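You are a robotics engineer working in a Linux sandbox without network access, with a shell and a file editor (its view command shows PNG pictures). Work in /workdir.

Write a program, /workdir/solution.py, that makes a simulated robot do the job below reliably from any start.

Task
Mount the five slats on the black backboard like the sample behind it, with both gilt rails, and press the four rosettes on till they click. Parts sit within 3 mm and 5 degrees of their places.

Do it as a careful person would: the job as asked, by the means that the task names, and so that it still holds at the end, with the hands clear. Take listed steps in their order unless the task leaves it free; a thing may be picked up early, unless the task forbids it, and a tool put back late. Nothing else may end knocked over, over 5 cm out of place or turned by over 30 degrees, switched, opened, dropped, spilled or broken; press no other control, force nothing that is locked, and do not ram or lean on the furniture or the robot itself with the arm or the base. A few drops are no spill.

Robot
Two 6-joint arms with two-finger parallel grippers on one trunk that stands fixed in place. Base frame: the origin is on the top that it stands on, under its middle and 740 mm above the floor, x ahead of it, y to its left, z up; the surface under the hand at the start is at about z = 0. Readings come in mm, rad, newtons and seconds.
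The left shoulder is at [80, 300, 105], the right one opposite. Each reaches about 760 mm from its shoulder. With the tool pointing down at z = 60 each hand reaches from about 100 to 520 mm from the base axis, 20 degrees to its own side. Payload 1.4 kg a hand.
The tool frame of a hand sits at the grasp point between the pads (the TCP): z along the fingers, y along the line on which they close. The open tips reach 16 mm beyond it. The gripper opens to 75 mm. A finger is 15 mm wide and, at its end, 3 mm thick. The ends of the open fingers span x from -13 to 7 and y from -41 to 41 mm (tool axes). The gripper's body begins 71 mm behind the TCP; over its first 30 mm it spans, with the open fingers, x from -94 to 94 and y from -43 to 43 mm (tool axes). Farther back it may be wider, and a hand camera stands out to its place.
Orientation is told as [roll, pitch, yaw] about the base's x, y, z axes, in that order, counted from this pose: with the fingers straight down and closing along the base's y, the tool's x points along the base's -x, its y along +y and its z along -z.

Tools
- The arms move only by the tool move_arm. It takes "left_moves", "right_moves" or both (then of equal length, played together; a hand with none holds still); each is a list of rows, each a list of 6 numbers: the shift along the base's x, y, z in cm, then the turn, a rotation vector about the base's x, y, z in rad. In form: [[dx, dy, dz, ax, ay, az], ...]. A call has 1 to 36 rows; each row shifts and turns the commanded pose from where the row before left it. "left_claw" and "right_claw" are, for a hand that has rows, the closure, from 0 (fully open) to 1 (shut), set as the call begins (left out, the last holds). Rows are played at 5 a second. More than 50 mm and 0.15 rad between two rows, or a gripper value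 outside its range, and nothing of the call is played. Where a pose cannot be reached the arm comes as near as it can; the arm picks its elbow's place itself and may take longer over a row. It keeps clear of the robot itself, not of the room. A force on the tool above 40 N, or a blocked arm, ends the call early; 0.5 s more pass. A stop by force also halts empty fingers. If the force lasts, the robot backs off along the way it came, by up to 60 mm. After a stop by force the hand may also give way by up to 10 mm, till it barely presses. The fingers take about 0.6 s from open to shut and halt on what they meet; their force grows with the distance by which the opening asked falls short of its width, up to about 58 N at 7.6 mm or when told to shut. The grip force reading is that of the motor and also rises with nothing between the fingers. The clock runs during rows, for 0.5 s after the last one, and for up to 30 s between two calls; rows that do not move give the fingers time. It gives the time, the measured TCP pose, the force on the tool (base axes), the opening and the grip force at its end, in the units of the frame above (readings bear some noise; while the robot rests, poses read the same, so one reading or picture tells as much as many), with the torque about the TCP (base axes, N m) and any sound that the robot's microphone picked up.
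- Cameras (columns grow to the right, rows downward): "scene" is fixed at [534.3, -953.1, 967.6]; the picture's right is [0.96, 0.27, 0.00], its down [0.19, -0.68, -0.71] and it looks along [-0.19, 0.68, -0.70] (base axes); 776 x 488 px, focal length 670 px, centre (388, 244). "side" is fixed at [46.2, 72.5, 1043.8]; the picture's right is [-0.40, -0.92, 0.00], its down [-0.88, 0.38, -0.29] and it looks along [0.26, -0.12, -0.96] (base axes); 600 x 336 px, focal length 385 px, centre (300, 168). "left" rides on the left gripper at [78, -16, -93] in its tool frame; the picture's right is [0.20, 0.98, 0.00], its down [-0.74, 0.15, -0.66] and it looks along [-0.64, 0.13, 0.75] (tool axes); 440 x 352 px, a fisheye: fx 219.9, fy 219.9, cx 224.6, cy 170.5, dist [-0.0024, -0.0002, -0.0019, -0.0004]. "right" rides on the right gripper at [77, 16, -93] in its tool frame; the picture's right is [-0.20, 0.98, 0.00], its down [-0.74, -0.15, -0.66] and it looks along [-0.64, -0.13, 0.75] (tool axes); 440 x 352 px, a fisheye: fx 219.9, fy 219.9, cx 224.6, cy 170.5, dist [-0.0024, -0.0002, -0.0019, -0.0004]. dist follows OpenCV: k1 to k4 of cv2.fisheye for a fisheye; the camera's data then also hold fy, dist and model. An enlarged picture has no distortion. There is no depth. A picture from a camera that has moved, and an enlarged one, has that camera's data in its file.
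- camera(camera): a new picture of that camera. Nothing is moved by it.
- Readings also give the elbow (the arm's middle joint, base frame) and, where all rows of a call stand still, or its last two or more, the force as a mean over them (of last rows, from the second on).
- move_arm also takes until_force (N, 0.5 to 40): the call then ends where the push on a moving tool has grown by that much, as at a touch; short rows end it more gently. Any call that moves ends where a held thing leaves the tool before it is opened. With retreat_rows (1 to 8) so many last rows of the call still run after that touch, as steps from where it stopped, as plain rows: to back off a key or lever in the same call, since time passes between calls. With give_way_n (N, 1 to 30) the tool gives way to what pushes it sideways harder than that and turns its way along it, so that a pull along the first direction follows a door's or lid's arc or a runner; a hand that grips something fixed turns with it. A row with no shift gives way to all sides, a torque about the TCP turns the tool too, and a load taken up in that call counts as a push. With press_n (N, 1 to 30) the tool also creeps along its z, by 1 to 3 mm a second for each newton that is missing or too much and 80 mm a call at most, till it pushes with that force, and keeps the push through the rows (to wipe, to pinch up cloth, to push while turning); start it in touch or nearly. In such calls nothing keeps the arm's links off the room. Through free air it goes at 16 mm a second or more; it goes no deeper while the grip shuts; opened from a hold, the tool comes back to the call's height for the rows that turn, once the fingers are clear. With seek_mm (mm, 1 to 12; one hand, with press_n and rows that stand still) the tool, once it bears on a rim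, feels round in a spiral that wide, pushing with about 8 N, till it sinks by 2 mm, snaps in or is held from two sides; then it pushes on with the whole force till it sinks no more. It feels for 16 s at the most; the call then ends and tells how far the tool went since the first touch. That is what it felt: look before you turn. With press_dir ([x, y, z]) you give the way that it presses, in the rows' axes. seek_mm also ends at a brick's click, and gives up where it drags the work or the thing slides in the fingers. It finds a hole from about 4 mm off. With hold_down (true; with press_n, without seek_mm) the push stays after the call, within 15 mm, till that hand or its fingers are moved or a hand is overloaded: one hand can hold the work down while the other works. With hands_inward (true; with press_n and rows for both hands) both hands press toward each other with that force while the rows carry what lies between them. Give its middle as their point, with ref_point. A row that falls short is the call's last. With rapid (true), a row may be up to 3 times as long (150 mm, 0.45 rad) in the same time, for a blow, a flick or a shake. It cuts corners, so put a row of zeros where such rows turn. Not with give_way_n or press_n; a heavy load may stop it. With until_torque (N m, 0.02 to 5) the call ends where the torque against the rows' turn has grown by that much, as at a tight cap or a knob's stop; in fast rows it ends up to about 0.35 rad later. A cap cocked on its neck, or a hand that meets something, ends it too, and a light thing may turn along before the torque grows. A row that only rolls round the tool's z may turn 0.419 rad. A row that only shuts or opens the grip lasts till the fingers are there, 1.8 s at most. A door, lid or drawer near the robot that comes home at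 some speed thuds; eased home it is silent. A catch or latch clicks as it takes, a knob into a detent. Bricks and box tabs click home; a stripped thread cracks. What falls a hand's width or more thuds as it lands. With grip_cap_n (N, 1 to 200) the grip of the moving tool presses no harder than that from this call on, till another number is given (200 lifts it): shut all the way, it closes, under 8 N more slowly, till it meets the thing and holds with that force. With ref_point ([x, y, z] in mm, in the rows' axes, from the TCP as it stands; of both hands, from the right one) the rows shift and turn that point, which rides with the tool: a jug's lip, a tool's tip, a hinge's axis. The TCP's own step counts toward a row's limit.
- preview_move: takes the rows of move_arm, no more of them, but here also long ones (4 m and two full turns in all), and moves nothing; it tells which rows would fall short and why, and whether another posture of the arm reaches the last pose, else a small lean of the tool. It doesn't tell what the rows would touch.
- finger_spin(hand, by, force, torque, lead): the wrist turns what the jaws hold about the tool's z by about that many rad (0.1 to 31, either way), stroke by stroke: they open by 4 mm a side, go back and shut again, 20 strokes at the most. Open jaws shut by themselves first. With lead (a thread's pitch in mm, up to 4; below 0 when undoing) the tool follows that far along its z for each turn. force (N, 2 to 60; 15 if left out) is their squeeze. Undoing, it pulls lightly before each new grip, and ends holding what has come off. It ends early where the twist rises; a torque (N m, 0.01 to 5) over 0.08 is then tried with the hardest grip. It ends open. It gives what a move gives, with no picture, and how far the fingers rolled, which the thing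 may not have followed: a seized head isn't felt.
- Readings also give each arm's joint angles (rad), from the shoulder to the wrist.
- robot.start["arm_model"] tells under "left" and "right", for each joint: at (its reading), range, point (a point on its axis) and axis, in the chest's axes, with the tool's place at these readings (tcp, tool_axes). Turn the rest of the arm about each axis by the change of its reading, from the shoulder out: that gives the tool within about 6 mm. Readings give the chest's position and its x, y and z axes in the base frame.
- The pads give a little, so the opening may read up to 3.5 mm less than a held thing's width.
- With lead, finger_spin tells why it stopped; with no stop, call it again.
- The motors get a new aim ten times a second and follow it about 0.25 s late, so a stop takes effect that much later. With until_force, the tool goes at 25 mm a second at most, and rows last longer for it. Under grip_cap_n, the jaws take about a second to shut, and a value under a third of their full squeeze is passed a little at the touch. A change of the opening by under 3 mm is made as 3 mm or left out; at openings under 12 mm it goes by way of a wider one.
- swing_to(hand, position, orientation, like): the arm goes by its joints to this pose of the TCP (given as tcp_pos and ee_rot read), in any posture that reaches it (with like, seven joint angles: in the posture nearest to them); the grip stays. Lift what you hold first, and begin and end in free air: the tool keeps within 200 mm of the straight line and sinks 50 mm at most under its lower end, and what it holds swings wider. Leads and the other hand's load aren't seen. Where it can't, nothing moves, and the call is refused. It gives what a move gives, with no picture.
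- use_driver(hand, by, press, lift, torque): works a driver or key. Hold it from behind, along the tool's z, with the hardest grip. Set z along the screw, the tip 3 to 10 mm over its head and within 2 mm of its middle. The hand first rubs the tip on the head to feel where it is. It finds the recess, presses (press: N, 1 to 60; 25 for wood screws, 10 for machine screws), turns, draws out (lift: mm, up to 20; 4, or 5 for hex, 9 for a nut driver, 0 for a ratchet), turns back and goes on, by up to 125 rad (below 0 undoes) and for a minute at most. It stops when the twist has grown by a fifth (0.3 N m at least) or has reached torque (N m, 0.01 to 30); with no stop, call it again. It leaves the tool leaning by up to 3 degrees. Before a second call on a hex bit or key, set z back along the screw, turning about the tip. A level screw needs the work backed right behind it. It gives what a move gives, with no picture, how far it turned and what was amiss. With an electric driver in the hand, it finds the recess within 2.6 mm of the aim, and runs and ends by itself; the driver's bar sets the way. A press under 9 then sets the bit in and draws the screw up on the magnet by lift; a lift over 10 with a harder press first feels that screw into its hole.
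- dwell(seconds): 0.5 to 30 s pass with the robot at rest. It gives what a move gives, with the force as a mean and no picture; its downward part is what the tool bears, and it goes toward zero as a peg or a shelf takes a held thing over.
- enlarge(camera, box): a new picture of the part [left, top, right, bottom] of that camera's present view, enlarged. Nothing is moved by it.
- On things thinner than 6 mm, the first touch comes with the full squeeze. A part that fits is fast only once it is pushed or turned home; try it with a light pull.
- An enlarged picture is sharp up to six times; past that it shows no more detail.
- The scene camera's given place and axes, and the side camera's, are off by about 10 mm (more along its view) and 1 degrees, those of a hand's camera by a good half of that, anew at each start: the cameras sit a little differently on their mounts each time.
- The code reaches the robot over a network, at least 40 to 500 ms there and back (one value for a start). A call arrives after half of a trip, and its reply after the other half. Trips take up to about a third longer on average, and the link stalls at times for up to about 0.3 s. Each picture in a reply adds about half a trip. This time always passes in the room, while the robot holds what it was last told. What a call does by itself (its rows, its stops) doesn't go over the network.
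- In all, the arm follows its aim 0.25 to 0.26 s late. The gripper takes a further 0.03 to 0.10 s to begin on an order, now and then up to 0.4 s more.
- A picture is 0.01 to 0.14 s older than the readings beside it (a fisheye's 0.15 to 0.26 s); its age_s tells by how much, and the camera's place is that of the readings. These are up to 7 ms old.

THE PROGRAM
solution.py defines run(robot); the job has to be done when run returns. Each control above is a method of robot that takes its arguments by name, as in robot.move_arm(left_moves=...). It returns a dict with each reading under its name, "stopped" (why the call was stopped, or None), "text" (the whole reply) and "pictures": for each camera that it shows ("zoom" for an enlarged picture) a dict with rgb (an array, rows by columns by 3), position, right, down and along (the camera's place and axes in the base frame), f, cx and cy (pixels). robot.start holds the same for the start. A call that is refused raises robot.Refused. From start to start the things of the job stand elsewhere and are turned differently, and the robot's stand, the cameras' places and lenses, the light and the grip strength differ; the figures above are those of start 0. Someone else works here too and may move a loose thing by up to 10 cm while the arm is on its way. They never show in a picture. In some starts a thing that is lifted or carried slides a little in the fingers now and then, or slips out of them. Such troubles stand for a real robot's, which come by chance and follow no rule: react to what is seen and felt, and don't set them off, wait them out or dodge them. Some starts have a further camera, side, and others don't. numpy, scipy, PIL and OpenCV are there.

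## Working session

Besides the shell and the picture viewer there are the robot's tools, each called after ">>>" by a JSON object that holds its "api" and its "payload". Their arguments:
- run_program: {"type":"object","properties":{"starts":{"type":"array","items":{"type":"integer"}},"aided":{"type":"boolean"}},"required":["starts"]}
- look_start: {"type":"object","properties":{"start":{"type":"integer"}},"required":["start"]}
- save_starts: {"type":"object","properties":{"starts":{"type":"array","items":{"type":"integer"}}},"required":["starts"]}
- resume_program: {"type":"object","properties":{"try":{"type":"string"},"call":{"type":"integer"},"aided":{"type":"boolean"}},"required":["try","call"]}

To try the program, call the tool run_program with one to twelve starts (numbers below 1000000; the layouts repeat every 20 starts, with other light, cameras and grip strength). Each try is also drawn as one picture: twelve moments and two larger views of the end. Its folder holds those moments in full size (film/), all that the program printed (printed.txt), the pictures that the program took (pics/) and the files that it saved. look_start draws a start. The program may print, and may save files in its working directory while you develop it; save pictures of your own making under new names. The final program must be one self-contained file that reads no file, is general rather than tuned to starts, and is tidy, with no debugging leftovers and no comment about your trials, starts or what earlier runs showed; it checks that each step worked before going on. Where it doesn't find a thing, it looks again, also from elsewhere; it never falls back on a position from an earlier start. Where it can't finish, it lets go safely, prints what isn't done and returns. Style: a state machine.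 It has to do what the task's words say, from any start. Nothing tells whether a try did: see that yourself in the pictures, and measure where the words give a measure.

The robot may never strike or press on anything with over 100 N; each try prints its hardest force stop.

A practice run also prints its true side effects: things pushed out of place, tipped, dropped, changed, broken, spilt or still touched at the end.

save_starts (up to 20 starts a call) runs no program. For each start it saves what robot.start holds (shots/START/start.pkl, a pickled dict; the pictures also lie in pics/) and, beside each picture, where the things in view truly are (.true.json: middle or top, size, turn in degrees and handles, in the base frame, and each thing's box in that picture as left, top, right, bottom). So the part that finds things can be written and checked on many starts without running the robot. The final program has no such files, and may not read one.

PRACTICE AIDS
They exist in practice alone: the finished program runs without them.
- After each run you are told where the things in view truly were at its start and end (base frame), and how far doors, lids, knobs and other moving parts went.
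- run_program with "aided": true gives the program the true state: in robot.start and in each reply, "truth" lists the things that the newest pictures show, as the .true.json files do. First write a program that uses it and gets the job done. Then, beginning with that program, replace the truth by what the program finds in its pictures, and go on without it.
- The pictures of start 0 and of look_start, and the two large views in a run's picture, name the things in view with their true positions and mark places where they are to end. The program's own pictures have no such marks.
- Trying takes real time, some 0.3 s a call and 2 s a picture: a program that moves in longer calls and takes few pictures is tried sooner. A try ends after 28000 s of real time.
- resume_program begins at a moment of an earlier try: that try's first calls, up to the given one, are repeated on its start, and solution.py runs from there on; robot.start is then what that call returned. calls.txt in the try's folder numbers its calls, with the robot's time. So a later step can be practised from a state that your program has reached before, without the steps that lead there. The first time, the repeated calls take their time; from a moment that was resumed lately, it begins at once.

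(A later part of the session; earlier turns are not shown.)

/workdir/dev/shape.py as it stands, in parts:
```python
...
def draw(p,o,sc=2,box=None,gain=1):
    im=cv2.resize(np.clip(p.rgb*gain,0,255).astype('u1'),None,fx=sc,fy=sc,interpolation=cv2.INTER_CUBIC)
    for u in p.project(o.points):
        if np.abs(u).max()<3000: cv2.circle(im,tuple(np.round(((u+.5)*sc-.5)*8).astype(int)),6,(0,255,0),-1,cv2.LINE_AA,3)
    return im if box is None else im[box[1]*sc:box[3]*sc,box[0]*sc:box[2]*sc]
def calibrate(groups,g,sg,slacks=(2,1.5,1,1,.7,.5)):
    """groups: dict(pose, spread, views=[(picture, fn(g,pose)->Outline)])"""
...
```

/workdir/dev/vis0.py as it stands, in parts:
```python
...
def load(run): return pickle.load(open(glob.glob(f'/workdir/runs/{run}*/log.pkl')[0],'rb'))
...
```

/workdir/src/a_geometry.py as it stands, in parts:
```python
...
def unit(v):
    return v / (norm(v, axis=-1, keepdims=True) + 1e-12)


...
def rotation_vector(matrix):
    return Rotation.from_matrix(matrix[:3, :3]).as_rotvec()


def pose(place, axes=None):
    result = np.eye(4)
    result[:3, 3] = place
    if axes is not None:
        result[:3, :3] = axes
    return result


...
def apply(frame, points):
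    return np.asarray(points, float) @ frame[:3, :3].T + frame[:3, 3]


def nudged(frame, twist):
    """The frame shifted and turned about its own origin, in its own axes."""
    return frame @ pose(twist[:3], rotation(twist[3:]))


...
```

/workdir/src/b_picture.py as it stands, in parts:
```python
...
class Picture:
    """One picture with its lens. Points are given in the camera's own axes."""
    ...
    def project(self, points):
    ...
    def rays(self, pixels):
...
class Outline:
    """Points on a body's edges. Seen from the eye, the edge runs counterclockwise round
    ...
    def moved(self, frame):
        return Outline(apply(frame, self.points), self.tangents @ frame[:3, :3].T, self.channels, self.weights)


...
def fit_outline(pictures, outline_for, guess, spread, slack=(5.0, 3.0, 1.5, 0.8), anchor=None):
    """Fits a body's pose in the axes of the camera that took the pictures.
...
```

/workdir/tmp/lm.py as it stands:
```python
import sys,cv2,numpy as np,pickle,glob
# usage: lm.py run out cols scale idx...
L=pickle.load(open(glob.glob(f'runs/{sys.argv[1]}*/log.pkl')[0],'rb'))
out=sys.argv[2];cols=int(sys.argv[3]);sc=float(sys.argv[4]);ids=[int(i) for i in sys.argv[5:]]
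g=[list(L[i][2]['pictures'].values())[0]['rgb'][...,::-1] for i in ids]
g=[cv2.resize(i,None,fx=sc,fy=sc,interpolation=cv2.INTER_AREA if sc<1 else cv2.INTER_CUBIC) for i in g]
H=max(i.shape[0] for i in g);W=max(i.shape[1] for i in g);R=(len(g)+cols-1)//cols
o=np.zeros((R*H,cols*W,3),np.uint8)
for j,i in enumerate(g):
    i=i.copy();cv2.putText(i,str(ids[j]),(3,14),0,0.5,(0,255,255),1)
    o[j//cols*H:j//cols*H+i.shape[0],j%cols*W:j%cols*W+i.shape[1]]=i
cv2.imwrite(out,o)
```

View /workdir/start0/pics/000_scene.png

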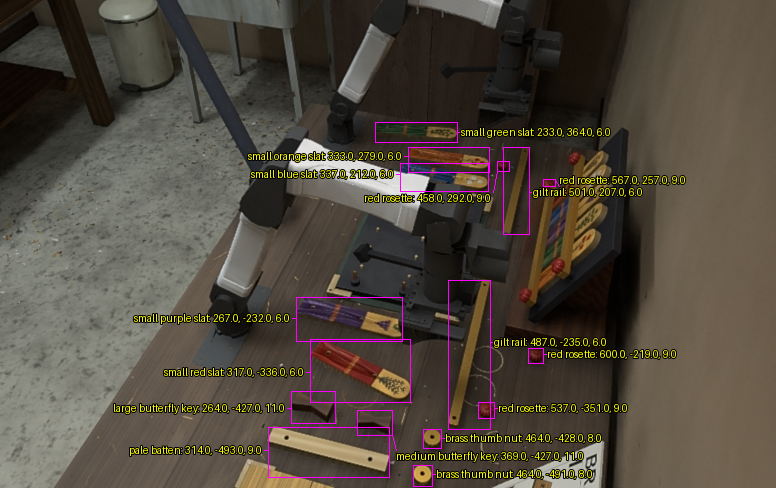

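View /workdir/start0/pics/000_left.png

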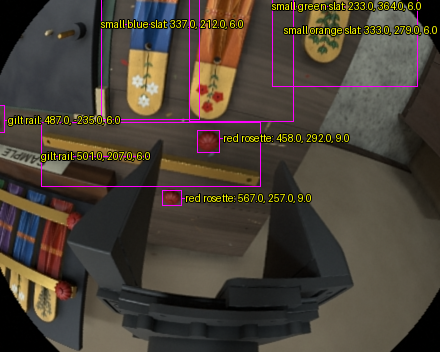

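```bash
cd /workdir; ls shots/0 shots/0/pics; python -c "
import json
d=json.load(open([f for f in __import__('glob').glob('shots/0/pics/*scene.true.json')][0]))
print(json.dumps(d)[:2500])
"; cat tmp/lay.py; python tmp/lay.py | cut -c1-260
```

```text
shots/0:
pics
start.pkl

shots/0/pics:
000_left.json
000_left.png
000_left.true.json
000_right.json
000_right.png
000_right.true.json
000_scene.json
000_scene.png
000_scene.true.json
000_side.json
000_side.png
000_side.true.json
{"time_s": 0.0, "things": [{"name": "small red slat", "centre": [317.0, -336.0, 6.0], "size": [40.0, 186.0, 12.0], "yaw": -104.0, "tilt": 0, "foot_top_z": [0.0, 12.0], "box": [310, 339, 410, 402]}, {"name": "small blue slat", "centre": [337.0, 212.0, 6.0], "size": [40.0, 197.0, 12.0], "yaw": -89.0, "tilt": 0, "foot_top_z": [0.0, 12.0], "box": [400, 163, 488, 191]}, {"name": "small purple slat", "centre": [267.0, -232.0, 6.0], "size": [40.0, 206.0, 12.0], "yaw": -91.0, "tilt": 0, "foot_top_z": [0.0, 12.0], "box": [296, 297, 402, 341]}, {"name": "small green slat", "centre": [233.0, 364.0, 6.0], "size": [40.0, 197.0, 12.0], "yaw": -82.0, "tilt": 0, "foot_top_z": [0.0, 12.0], "box": [375, 122, 457, 142]}, {"name": "small orange slat", "centre": [333.0, 279.0, 6.0], "size": [40.0, 186.0, 12.0], "yaw": -88.0, "tilt": 0, "foot_top_z": [0.0, 12.0], "box": [408, 147, 489, 172]}, {"name": "gilt rail", "centre": [501.0, 207.0, 6.0], "size": [320.0, 16.0, 12.0], "yaw": -90.0, "tilt": 0, "foot_top_z": [0.0, 12.0], "box": [503, 147, 529, 234]}, {"name": "gilt rail", "centre": [487.0, -235.0, 6.0], "size": [320.0, 16.0, 12.0], "yaw": -89.0, "tilt": 0, "foot_top_z": [0.0, 12.0], "box": [448, 280, 490, 429]}, {"name": "red rosette", "centre": [458.0, 292.0, 9.0], "size": [24.0, 24.0, 17.0], "yaw": 106.0, "tilt":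 0, "foot_top_z": [0.0, 17.0], "box": [497, 161, 509, 171]}, {"name": "red rosette", "centre": [567.0, 257.0, 9.0], "size": [24.0, 24.0, 17.0], "yaw": 118.0, "tilt": 0, "foot_top_z": [0.0, 17.0], "box": [543, 179, 555, 186]}, {"name": "red rosette", "centre": [600.0, -219.0, 9.0], "size": [24.0, 24.0, 17.0], "yaw": 73.0, "tilt": 0, "foot_top_z": [0.0, 17.0], "box": [528, 348, 543, 363]}, {"name": "red rosette", "centre": [537.0, -351.0, 9.0], "size": [24.0, 24.0, 17.0], "yaw": 88.0, "tilt": 0, "foot_top_z": [0.0, 17.0], "box": [478, 402, 494, 418]}, {"name": "medium butterfly key", "centre": [369.0, -427.0, 11.0], "size": [24.0, 53.0, 22.0], "yaw": -86.0, "tilt": 0, "foot_top_z": [0.0, 22.0], "box": [357, 410, 392, 435]}, {"name": "brass thumb nut", "centre": [464.0, -428.0, 8.0], "size": [28.0, 28.0, 16.0], "yaw": 90.0, "tilt": 0, "foot_top_z": [0.0, 16.0], "box": [423, 429, 441, 448]}, {"name": "large butterfly key", "centre": [264.0, -427.0, 11.0], "size": [27.0, 64.0, 22.0], "yaw": -95.0, "tilt": 0, "foot_top_z": [0.0, 22.0], "box": [291, 391, 335, 423]}, {"name": "brass thumb nut", "centre": [464.0, -491.0, 8.0], "size": [28.0, 28.0, 16.0], "yaw": 90.0, "tilt"
import json,glob
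names=set()
for s in range(20):
    T={}
    for f in glob.glob(f'shots/{s}/pics/*.true.json'):
        j=json.load(open(f))
        for t in j['things']:
            T[(t['name'],tuple(t['centre']))]=t
            names.add((t['name'],tuple(t['size']),tuple(sorted(t.keys()))))
    print(s,'; '.join(f"{n.replace('small ','').replace(' slat','').replace('gilt ','').replace('red ros','ros')[:6]} {c[0]:.0f},{c[1]:.0f},{t['yaw']:.0f}" for (n,c),t in sorted(T.items(),key=lambda x:x[0]) if 'slat' in n or 'rail' in n or 'rosette' in n))
for n in sorted(names): print(n[:2])
0 rail 487,-235,-89; rail 501,207,-90; rosett 458,292,106; rosett 537,-351,88; rosett 567,257,118; rosett 600,-219,73; blue 337,212,-89; green 233,364,-82; orange 333,279,-88; purple 267,-232,-91; red 317,-336,-104
1 rail 428,224,-90; rail 447,-140,-90; rosett 480,280,122; rosett 545,-234,108; rosett 553,230,64; rosett 572,-179,116; blue 237,253,-88; green 265,415,-94; orange 282,325,-95; purple 263,-180,-98; red 325,-271,-85
2 rail 432,-144,-91; rail 450,219,-85; rosett 526,299,-44; rosett 528,-230,79; rosett 573,-181,107; rosett 594,230,-112; blue 240,266,-87; green 220,432,-89; orange 311,354,-97; purple 280,-191,-87; red 266,-260,-93
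3 rail 491,-206,-84; rail 498,166,-90; rosett 434,-346,87; rosett 549,189,26; rosett 549,320,-129; rosett 554,-241,98; blue 327,220,-92; green 392,365,90; orange 278,284,-90; purple 278,-237,-92; red 285,-323,-93
4 rail 477,125,-90; rail 484,-248,-90; rosett 557,-279,91; rosett 603,154,-62; rosett 614,-261,121; rosett 615,210,115; blue 252,145,-94; green 263,307,-95; orange 222,225,-87; purple 352,-280,-91; red 335,-380,-94
5 rail 486,-223,-96; rail 494,176,-90; rosett 557,274,112; rosett 559,-223,119; rosett 622,206,112; rosett 632,-232,161; blue 316,217,-91; green 311,373,-86; orange 342,295,-93; purple 340,-231,-93; red 260,-332,-101
6 rail 475,158,-88; rail 486,-230,-88; rosett 441,-293,111; rosett 552,258,-27; rosett 553,195,36; rosett 576,-274,80; blue 290,159,-92; green 310,317,-89; orange 320,246,-90; purple 270,-286,-86; red 283,-384,-90
7 rail 484,-95,-93; rail 512,253,-91; rosett 535,-174,74; rosett 599,321,94; rosett 608,-143,-37; rosett 657,289,83; blue 330,312,-99; green 310,452,-93; orange 312,388,-92; purple 263,-139,-81; red 272,-250,-77
8 rail 493,151,-85; rail 497,-245,-90; rosett 440,-356,102; rosett 576,184,-3; rosett 585,-354,-29; rosett 590,132,106; blue 313,176,-91; green 323,314,-87; orange 238,238,-89; purple 287,-284,-91; red 287,-383,-73
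9 rail 495,-83,-90; rail 505,292,-88; rosett 551,390,88; rosett 589,-231,89; rosett 618,306,-172; rosett 621,-134,83; blue 262,306,-95; green 288,474,-93; orange 352,386,-90; purple 364,-121,-93; red 244,-192,-84
10 rail 492,-121,-90; rail 501,322,-94; rosett 453,425,99; rosett 552,-164,-14; rosett 559,340,107; rosett 632,-111,68; blue 322,302,-93; green 297,463,-96; orange 277,368,-93; purple 257,-139,-87; red 310,-219,-97
11 rail 481,165,-87; rail 512,-233,-89; rosett 532,190,122; rosett 559,311,87; rosett 594,-256,92; rosett 659,-255,63; blue 349,224,-94; green 309,369,102; orange 312,288,-92; purple 368,-231,-92; red 375,-314,-77
12 rail 491,-69,-83; rail 497,266,-90; rosett 449,293,86; rosett 562,-212,90; rosett 564,290,65; rosett 588,-158,73; blue 267,304,-85; green 308,465,-82; orange 378,383,-83; purple 284,-138,-95; red 236,-227,-80
13 rail 498,-134,-93; rail 513,290,-90; rosett 447,383,88; rosett 565,-219,91; rosett 591,-140,66; rosett 631,294,83; blue 344,298,-89; green 321,449,-91; orange 242,377,-87; purple 324,-137,-92; red 212,-209,-89
14 rail 480,-189,-90; rail 498,223,-93; rosett 542,-280,60; rosett 586,-228,-129; rosett 600,237,-144; rosett 640,186,102; blue 322,202,-87; green 261,370,-83; orange 362,297,-92; purple 324,-230,-86; red 305,-318,-90
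15 rail 479,249,-92; rail 506,-97,-89; rosett 566,-105,73; rosett 568,314,103; rosett 570,-203,117; rosett 582,390,76; blue 294,303,-96; green 320,459,91; orange 264,387,-100; purple 325,-143,98; red 246,-234,-83
16 rail 433,-171,-96; rail 442,214,-89; rosett 494,-303,86; rosett 523,252,119; rosett 532,-208,78; rosett 627,261,119; blue 279,259,-93; green 243,411,-89; orange 210,337,-91; purple 274,-184,-86; red 251,-301,-78
17 rail 429,104,-88; rail 449,-257,-86; rosett 477,79,-27; rosett 484,199,80; rosett 532,-265,-66; rosett 588,-286,97; blue 196,143,-88; green 232,307,-86; orange 284,206,-92; purple 308,-286,-85; red 231,-394,-70
18 rail 491,-120,-95; rail 492,246,-88; rosett 436,-134,92; rosett 570,-191,51; rosett 589,368,119; rosett 610,300,108; blue 270,303,-97; green 294,472,-92; orange 252,391,-101; purple 292,-137,-96; red 298,-224,-78
19 rail 483,187,-87; rail 502,-177,-89; rosett 434,291,99; rosett 444,-234,116; rosett 555,-304,129; rosett 593,201,104; blue 310,211,-80; green 289,357,-84; orange 310,290,-90; purple 254,-239,-98; red 376,-346,-90
('black backboard', (330.0, 230.0, 49.0))
('brass thumb nut', (28.0, 28.0, 16.0))
('brass thumb nut', (28.0, 28.0, 16.0))
('gilt rail', (320.0, 16.0, 12.0))
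('gilt rail', (320.0, 16.0, 12.0))
('large butterfly key', (27.0, 64.0, 22.0))
('large butterfly key', (27.0, 64.0, 22.0))
('medium butterfly key', (24.0, 53.0, 22.0))
('medium butterfly key', (24.0, 53.0, 22.0))
('pale batten', (26.0, 190.0, 18.0))
('pale batten', (26.0, 190.0, 18.0))
('red rosette', (24.0, 24.0, 17.0))
('red rosette', (24.0, 24.0, 17.0))
('small blue slat', (40.0, 197.0, 12.0))
('small blue slat', (40.0, 197.0, 12.0))
('small green slat', (40.0, 197.0, 12.0))
('small green slat', (40.0, 197.0, 12.0))
('small orange slat', (40.0, 186.0, 12.0))
('small orange slat', (40.0, 186.0, 12.0))
('small purple slat', (40.0, 206.0, 12.0))
('small purple slat', (40.0, 206.0, 12.0))
('small red slat', (40.0, 186.0, 12.0))
('small red slat', (40.0, 186.0, 12.0))
```

```bash
cd /workdir; python tmp/lm.py 004 tmp/a.png 4 0.9 18 19 20 21 23 24 27 28 29 31 32 33; python - <<'E'
import pickle
d=pickle.load(open('shots/0/start.pkl','rb'))
print(d.keys()); print(d['arm_model']['left']); print({k:v for k,v in d['pictures']['left'].items() if k!='rgb'})
L=pickle.load(open('runs/004_start10/log.pkl','rb'))
for i,(n,k,r) in enumerate(L):
    if n=='move_arm' and i<5: print(r['text']); print(r.keys())
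E
```

```text
dict_keys(['stopped', 'text', 'time_s', 'left_tcp_pos', 'left_ee_rot', 'left_ft_force', 'left_ft_torque', 'left_width', 'left_grip_force', 'left_joint angles', 'left_elbow', 'right_tcp_pos', 'right_ee_rot', 'right_ft_force', 'right_ft_torque', 'right_width', 'right_grip_force', 'right_joint angles', 'right_elbow', 'chest position', 'chest axes', 'pictures', 'arm_model'])
{'at': [0.0075, 0.45379, 0.0, 1.25891, 1.44793, 1.56382, 0.00785], 'range': [[-2.58309, 3.01942], [-1.53589, 2.05949], [0.0, 0.0], [0.03491, 3.05433], [-1.53589, 1.53589], [0.03491, 3.10669], [-2.05949, 2.05949]], 'point': [[60.0, 300.0, -40.9], [80.0, 299.8, 0.0], [80.0, 299.8, 0.0], [195.7, 299.0, 237.3], [446.7, 297.1, 262.1], [484.8, 296.8, 187.4], [444.7, 296.9, 152.8]], 'axis': [[0.0, 0.0, -1.0], [0.0075, 1.0, 0.0], [0.0, 0.0, 0.0], [0.0075, 1.0, 0.0], [0.0075, 1.0, 0.0], [0.9998, -0.0075, -0.019], [0.019, 0.0068, 0.9998]], 'slides': [False, False, False, False, False, False, False], 'tcp': [398.2, 296.0, 22.7], 'tool_axes': [[-0.9998, -0.0004, 0.019], [-0.0006, 1.0, -0.0068], [-0.019, -0.0068, -0.9998]]}
{'position': array([322.2, 280.3, 223.1]), 'right': array([-0.2034,  0.9791, -0.0024]), 'down': array([0.7508, 0.1575, 0.6415]), 'along': array([ 0.6285,  0.1287, -0.7671]), 'f': 219.9, 'cx': 224.6, 'cy': 170.5, 'fy': 219.9, 'dist': array([-0.0024, -0.0002, -0.0019, -0.0004]), 'model': 'fisheye', 'age_s': 0.226}
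time_s: 2.3
left_tcp_pos: [269.7, 200.5, 111.3]
left_ee_rot: [-0.007, 0.014, -0.002]
left_ft_force: [0.9, -0.7, 0.7]
left_mean force: [2.18, -0.76, 0.87]
left_ft_torque: [-0.04, 0.04, 0.0]
left_width: 75.0
left_grip_force: 0.0
left_joint angles: [0.367, 0.014, 0.0, 1.869, 1.271, 1.56, 0.367]
left_elbow: [82.0, 292.0, 369.0]
right_tcp_pos: [398.3, -296.4, 116.7]
right_ee_rot: [0.007, 0.033, 0.0]
right_ft_force: [-0.3, -0.5, 0.3]
right_mean force: [-0.38, -0.13, -0.01]
right_ft_torque: [0.0, -0.01, -0.02]
right_width: 75.0
right_grip_force: 0.2
right_joint angles: [0.007, 0.464, 0.0, 1.29, 1.421, 1.564, 0.007]
right_elbow: [197.9, -299.0, 341.1]
left joints allow a turn about the tool's z of: [2.618, -1.745]
chest position: [0.0, 0.1, 104.8]
chest axes: [[1.0, 0.0, 0.0], [0.0, 1.0, 0.0], [0.0, 0.0, 1.0]]
head pan, tilt: [0.211, 0.867]
dict_keys(['stopped', 'text', 'time_s', 'left_tcp_pos', 'left_ee_rot', 'left_ft_force', 'left_mean force', 'left_ft_torque', 'left_width', 'left_grip_force', 'left_joint angles', 'left_elbow', 'right_tcp_pos', 'right_ee_rot', 'right_ft_force', 'right_mean force', 'right_ft_torque', 'right_width', 'right_grip_force', 'right_joint angles', 'right_elbow', "left joints allow a turn about the tool's z of", 'chest position', 'chest axes', 'head pan, tilt', 'pictures'])
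time_s: 3.8
left_tcp_pos: [290.9, 189.9, 72.6]
left_ee_rot: [0.002, -0.014, 0.005]
left_ft_force: [-0.5, 0.0, -0.5]
left_mean force: [-0.55, 0.84, 0.54]
left_ft_torque: [0.0, 0.04, -0.05]
left_width: 75.0
left_grip_force: 0.0
left_joint angles: [0.384, 0.101, 0.0, 1.925, 1.103, 1.578, 0.389]
left_elbow: [102.9, 282.2, 367.9]
right_tcp_pos: [398.3, -296.4, 116.7]
right_ee_rot: [0.007, 0.033, 0.0]
right_ft_force: [0.3, 0.5, -0.6]
right_mean force: [-0.01, -0.06, -0.21]
right_ft_torque: [0.01, 0.01, -0.02]
right_width: 75.0
right_grip_force: 0.1
right_joint angles: [0.007, 0.464, 0.0, 1.29, 1.421, 1.564, 0.007]
right_elbow: [197.9, -299.0, 341.1]
left joints allow a turn about the tool's z of: [2.618, -1.745]
chest position: [0.0, 0.1, 104.8]
chest axes: [[1.0, 0.0, 0.0], [0.0, 1.0, 0.0], [0.0, 0.0, 1.0]]
head pan, tilt: [0.211, 0.867]
dict_keys(['stopped', 'text', 'time_s', 'left_tcp_pos', 'left_ee_rot', 'left_ft_force', 'left_mean force', 'left_ft_torque', 'left_width', 'left_grip_force', 'left_joint angles', 'left_elbow', 'right_tcp_pos', 'right_ee_rot', 'right_ft_force', 'right_mean force', 'right_ft_torque', 'right_width', 'right_grip_force', 'right_joint angles', 'right_elbow', "left joints allow a turn about the tool's z of", 'chest position', 'chest axes', 'head pan, tilt', 'pictures'])
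```

View /workdir/tmp/a.png

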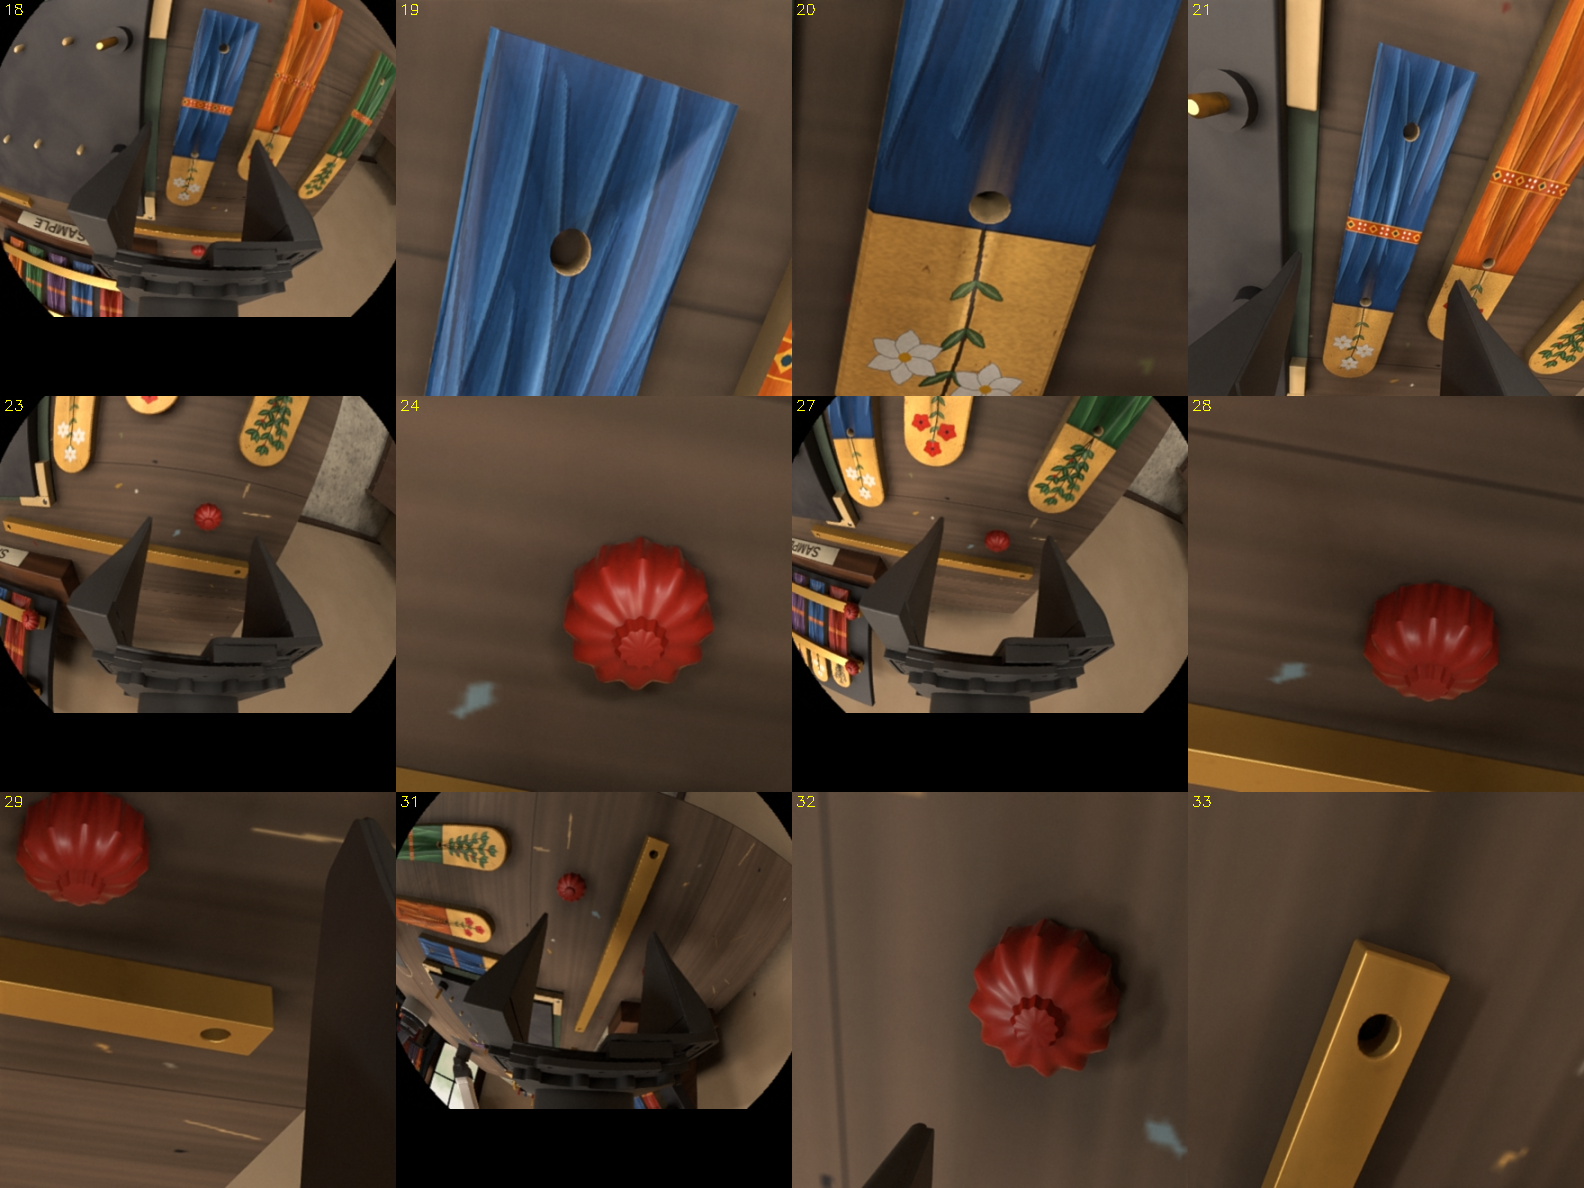

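```bash
cd /workdir; cat > tmp/col.py <<'E'
exec(open('dev/shape.py').read())
import json
rows={}
for s in range(20):
    d=pickle.load(open(f'shots/{s}/start.pkl','rb'))
    T={}
    for f in glob.glob(f'shots/{s}/pics/*.true.json'):
        for t in json.load(open(f))['things']: T[(t['name'],tuple(t['centre']))]=t
    if s<20: print(s,[(c,t['yaw']) for (n,c),t in T.items() if 'board' in n],end=' ')
ims=[]
for s in range(20):
    d=pickle.load(open(f'shots/{s}/start.pkl','rb'))
    ims.append(np.hstack([d['pictures'][h]['rgb'][:230] for h in ('right','left')]))
im=np.vstack([np.hstack(ims[i*2:i*2+2]) for i in range(10)])
cv2.imwrite('tmp/a.png',cv2.resize(im,None,fx=.8,fy=.8,interpolation=cv2.INTER_AREA)[...,::-1])
E
python tmp/col.py
```

```text
0 [] 1 [] 2 [] 3 [] 4 [((329.0, -62.0, 29.0), -90.0)] 5 [] 6 [((329.0, -62.0, 29.0), -90.0)] 7 [] 8 [((329.0, -62.0, 29.0), -90.0)] 9 [] 10 [] 11 [] 12 [] 13 [] 14 [] 15 [] 16 [] 17 [((279.0, -62.0, 29.0), -90.0)] 18 [] 19 [] 
```

View /workdir/tmp/a.png

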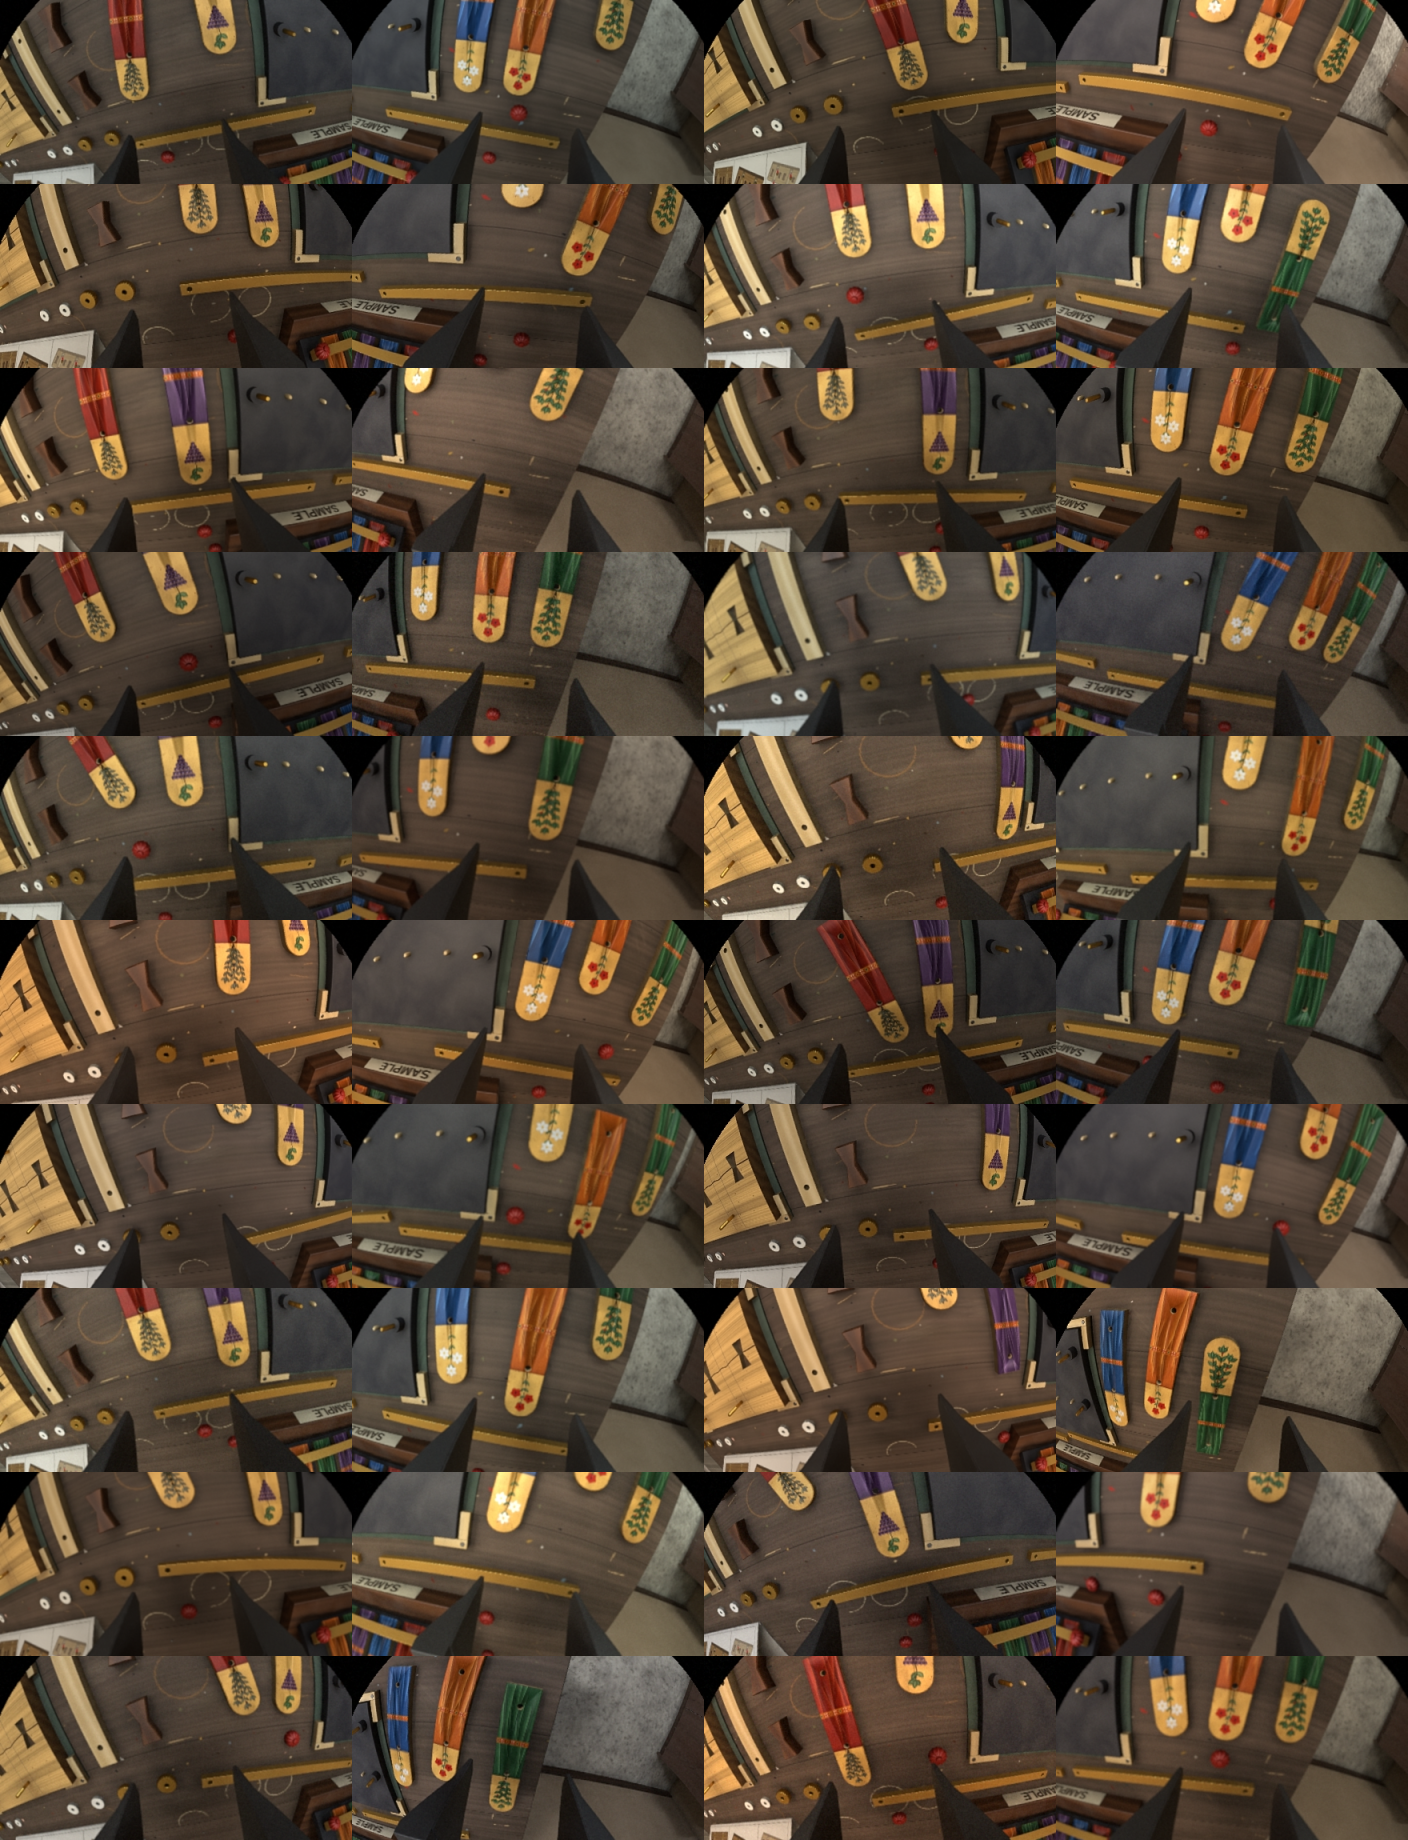

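```bash
cd /workdir; cat > tmp/col.py <<'E'
exec(open('dev/shape.py').read())
out=np.zeros((2*300,2*720,3),np.float32)
acc=np.zeros((360,100));acc2=acc.copy();tab=[]
for s in range(20):
    d=pickle.load(open(f'shots/{s}/start.pkl','rb'))
    for h in ('left','right'):
        im=cv2.GaussianBlur(d['pictures'][h]['rgb'][:200].astype('f4'),(0,0),1)
        m=im[60:170,140:300].reshape(-1,3);hsv=cv2.cvtColor(m[None],cv2.COLOR_RGB2HSV)[0];t=np.median(m[(hsv[:,1]<.5)&(hsv[:,1]>.12)&(hsv[:,0]<45)],axis=0);tab.append(t)
        for a,i in ((acc,im),(acc2,im/t*np.array([82,65,55],'f4'))):
            hsv=cv2.cvtColor(i.astype('f4'),cv2.COLOR_RGB2HSV).reshape(-1,3);hsv=hsv[hsv[:,2]>25]
            np.add.at(a,(((hsv[:,0]+60)%360).astype(int)%360,np.clip(hsv[:,1]*100,0,99).astype(int)),1)
tab=np.array(tab);print(tab.mean(0),tab[:,1].min(),tab[:,1].max(),np.percentile(tab/tab[:,1:2],[0,50,100],axis=0))
o=[]
for a in (acc,acc2):
    i=cv2.applyColorMap(np.clip(np.log1p(a.T[::-1])*32,0,255).astype('u1'),cv2.COLORMAP_TURBO);i=cv2.resize(i,None,fx=4,fy=4,interpolation=0)
    for k in range(0,360,20): cv2.putText(i,str(k-60),(k*4,395),0,.4,(255,255,255));cv2.line(i,(k*4,0),(k*4,400),(90,90,90))
    for k in range(0,100,20): cv2.line(i,(0,k*4),(1440,k*4),(90,90,90))
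    o.append(i)
cv2.imwrite('tmp/a.png',np.vstack(o))
for s in range(20):
    d=pickle.load(open(f'shots/{s}/start.pkl','rb'));print(s,d['left_tcp_pos'],d['left_ee_rot'],d['right_tcp_pos'],d['chest position'])
E
python tmp/col.py
```

```text
[74.39 61.36 50.12] 49.27903 83.70988 [[1.11 1.   0.75]
 [1.21 1.   0.82]
 [1.35 1.   0.88]]
0 [398.1, 296.0, 127.7] [-0.007, 0.019, 0.0] [395.6, -296.5, 126.4] [0.1, -0.0, 105.0]
1 [397.6, 296.3, 112.2] [-0.007, 0.019, 0.002] [398.5, -296.9, 118.9] [-0.0, 0.0, 105.0]
2 [397.6, 296.4, 103.9] [-0.007, 0.02, 0.0] [399.2, -296.7, 120.1] [0.0, 0.0, 104.9]
3 [399.2, 296.4, 112.0] [-0.007, 0.012, 0.0] [398.8, -296.6, 119.2] [0.1, -0.1, 105.2]
4 [397.2, 296.1, 112.4] [-0.005, 0.021, 0.0] [398.0, -297.0, 119.4] [-0.0, 0.0, 104.9]
5 [398.0, 296.0, 112.2] [-0.007, 0.016, 0.0] [398.7, -296.4, 118.8] [0.0, 0.2, 104.8]
6 [398.0, 296.9, 112.1] [-0.003, 0.016, 0.002] [398.7, -296.7, 118.6] [0.1, 0.0, 104.9]
7 [398.2, 296.2, 112.1] [-0.007, 0.016, 0.0] [399.4, -297.0, 118.8] [-0.1, 0.0, 105.0]
8 [398.9, 296.1, 107.8] [-0.007, 0.012, 0.0] [399.2, -296.4, 116.4] [-0.1, 0.0, 105.2]
9 [399.9, 297.0, 112.6] [-0.001, 0.012, 0.002] [395.6, -296.1, 121.9] [0.1, 0.2, 105.1]
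10 [399.7, 296.6, 107.7] [-0.006, 0.011, 0.001] [398.2, -296.6, 116.8] [0.0, 0.1, 104.8]
11 [397.5, 295.8, 111.9] [-0.007, 0.019, -0.002] [397.9, -296.6, 119.3] [-0.0, 0.1, 104.9]
12 [397.6, 296.6, 111.7] [-0.003, 0.019, 0.002] [399.1, -296.9, 118.4] [0.0, -0.1, 105.0]
13 [398.2, 296.1, 112.0] [-0.005, 0.016, 0.0] [399.3, -296.7, 118.8] [0.0, 0.2, 104.9]
14 [399.4, 296.0, 102.9] [-0.007, 0.01, 0.0] [397.7, -296.8, 126.6] [-0.0, 0.0, 105.0]
15 [252.2, 483.9, 111.7] [0.004, 0.002, 0.002] [398.9, -296.7, 118.9] [-0.1, 0.1, 104.9]
16 [398.0, 296.1, 106.3] [-0.007, 0.016, 0.0] [401.1, -296.3, 117.9] [-0.0, -0.1, 104.9]
17 [396.7, 296.4, 112.7] [-0.005, 0.023, 0.0] [398.8, -296.3, 119.7] [-0.0, -0.1, 105.0]
18 [253.2, 483.7, 111.1] [0.005, 0.003, 0.003] [398.7, -296.1, 119.1] [0.1, 0.0, 105.1]
19 [396.5, 296.9, 112.2] [-0.004, 0.026, 0.002] [398.6, -296.7, 118.8] [0.1, -0.0, 105.1]
```

View /workdir/tmp/a.png

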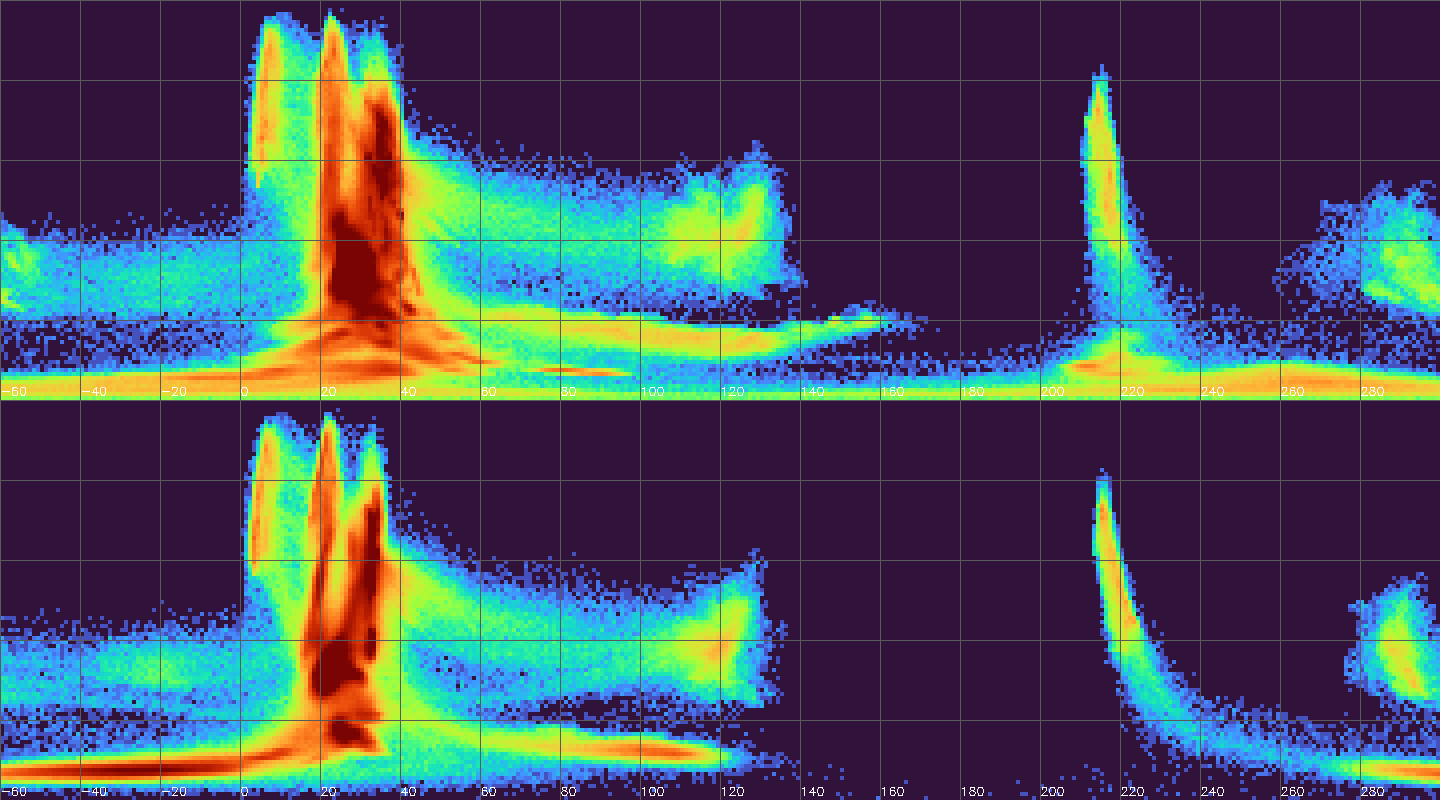

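```bash
cd /workdir; cat > tmp/r1.py <<'E'
exec(open('dev/shape.py').read())
RED=np.array([1,-1.8,0])
def surface(g):
    r0,z0,r1,z1,r2,z2,r3,z3,valley,pw,rb=g
    prof=np.array([(rb,-17),(r0,z0),(r1,z1),(r2,z2),(r3,z3),(4,-1.5),(3,0)])
    t=np.arange(0,6.01,.125);r=np.interp(t,range(7),prof[:,0]);z=np.interp(t,range(7),prof[:,1])
    a=np.arange(240)*2*np.pi/240;rib=1-valley*(1-np.abs((a*6/np.pi)%1*2-1)**pw)
    return np.stack([np.outer(r,rib*np.cos(a)),np.outer(r,rib*np.sin(a)),np.repeat(z[:,None],240,1)],-1).reshape(-1,3)
def sil(S0,eye,count=120):
    mid=np.array([0,0,-9.]);sight=unit(mid-eye);across=unit(np.cross(sight,UP)+1e-9);other=np.cross(across,sight)
    rel=S0-eye;flat=(rel@across+1j*(rel@other))/(rel@sight)
    b=(np.angle(flat)/(2*np.pi)*count).round().astype(int)%count
    order=np.lexsort((np.abs(flat),b));best=order[np.r_[np.diff(b[order])>0,True]]
    f=flat[best];t=np.roll(f,-1)-np.roll(f,1);t/=np.abs(t)
    return best,np.outer(t.real,across)+np.outer(t.imag,other)
cache={}
def ros(g,P):
    key=P.tobytes()
    if key not in cache: cache[key]=sil(surface(cur[0]),inv(P)[:3,3])
    b,t=cache[key];return Outline.of(surface(g)[b],t,RED)
g=np.array([12,-15,12,-9,10.5,-6,7.5,-3,.09,1,12.]);cur=[g]
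L=load('004');groups=[]
for i in (24,28,32):
    p=Picture(L[i][2]['pictures']['zoom']);m=(p.smooth@RED>10).astype('u1');n,lab,st,c=cv2.connectedComponentsWithStats(m);k=1+st[1:,4].argmax()
    ray=p.rays(c[k][None])[0];dist=23/st[k,2]*p.focal[0]/ray[2]
    C=p.told_pose;base=inv(C)@pose(C[:3,3]+C[:3,:3]@ray*dist+9*UP)
    fits=[fit_outline([p],lambda P:ros(g,P),nudged(base,[0,0,0,0,0,ph]),[5,5,5,.06,.06,.2],(3,1.5,1,.6,.4)) for ph in np.radians([0,7.5,15,22.5])]
    print([round(f.support,2) for f in fits]);f=max(fits,key=lambda f:f.support)
    groups.append(dict(pose=f.pose,spread=[5,5,5,.04,.04,.2],views=[(p,ros)]))
for it in range(6):
    cache.clear();g=calibrate(groups,g,[.3,1,.02,1,.5,1,.5,1,.02,.2,.5],(.5,.4));cur[0]=g
for G in groups: print((G['views'][0][0].told_pose@G['pose'])[:3,3],np.degrees(rotation_vector(G['views'][0][0].told_pose@G['pose'])))
ims=[]
for G in groups:
    p=G['views'][0][0];u=p.project(apply(G['pose'],[0,0,-9])).astype(int)
    ims.append(draw(p,ros(g,G['pose']).moved(G['pose']),3,(u[0]-95,u[1]-95,u[0]+95,u[1]+95),1.3))
cv2.imwrite('tmp/a.png',np.hstack(ims)[...,::-1])
E
python tmp/r1.py
```

```text
[np.float64(0.39), np.float64(0.38), np.float64(0.44), np.float64(0.41)]
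[np.float64(0.27), np.float64(0.36), np.float64(0.36), np.float64(0.31)]
[np.float64(0.54), np.float64(0.55), np.float64(0.54), np.float64(0.2)]
[ 12.06 -15.28  12.    -9.06  10.45  -6.3    7.53  -3.55   0.09   1.12  11.93] +- [0.08 0.67 0.02 0.3  0.22 0.41 0.42 0.46 0.01 0.15 0.09] res 0.8071261510639862
[ 12.05 -15.79  12.    -9.05  10.46  -6.61   7.56  -4.03   0.09   1.19  11.9 ] +- [0.08 0.56 0.02 0.3  0.21 0.4  0.42 0.43 0.01 0.16 0.1 ] res 0.6668536632379202
[ 12.05 -16.38  12.    -9.07  10.44  -6.81   7.55  -4.33   0.1    1.24  11.87] +- [0.08 0.6  0.02 0.26 0.2  0.35 0.45 0.42 0.01 0.15 0.1 ] res 0.6355236662789692
[ 12.04 -16.33  12.    -9.06  10.43  -6.89   7.51  -4.39   0.09   1.26  11.78] +- [0.07 0.33 0.02 0.26 0.22 0.37 0.45 0.44 0.01 0.16 0.11] res 0.5923248499213074
[ 12.03 -16.24  12.01  -9.02  10.37  -6.83   7.52  -4.32   0.09   1.27  11.7 ] +- [0.07 0.32 0.02 0.28 0.27 0.41 0.46 0.44 0.01 0.15 0.14] res 0.5557483576998621
[ 12.03 -16.12  12.01  -8.94  10.32  -6.7    7.5   -4.29   0.09   1.26  11.61] +- [0.07 0.31 0.02 0.28 0.3  0.42 0.45 0.45 0.01 0.16 0.15] res 0.5591104061778429
[452.49 431.12  22.84] [ 2.29 -3.05 11.26]
[450.35 433.2   29.67] [-0.39 -4.09  9.78]
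[458.6  429.75  22.79] [-3.8  -1.62  9.59]
```

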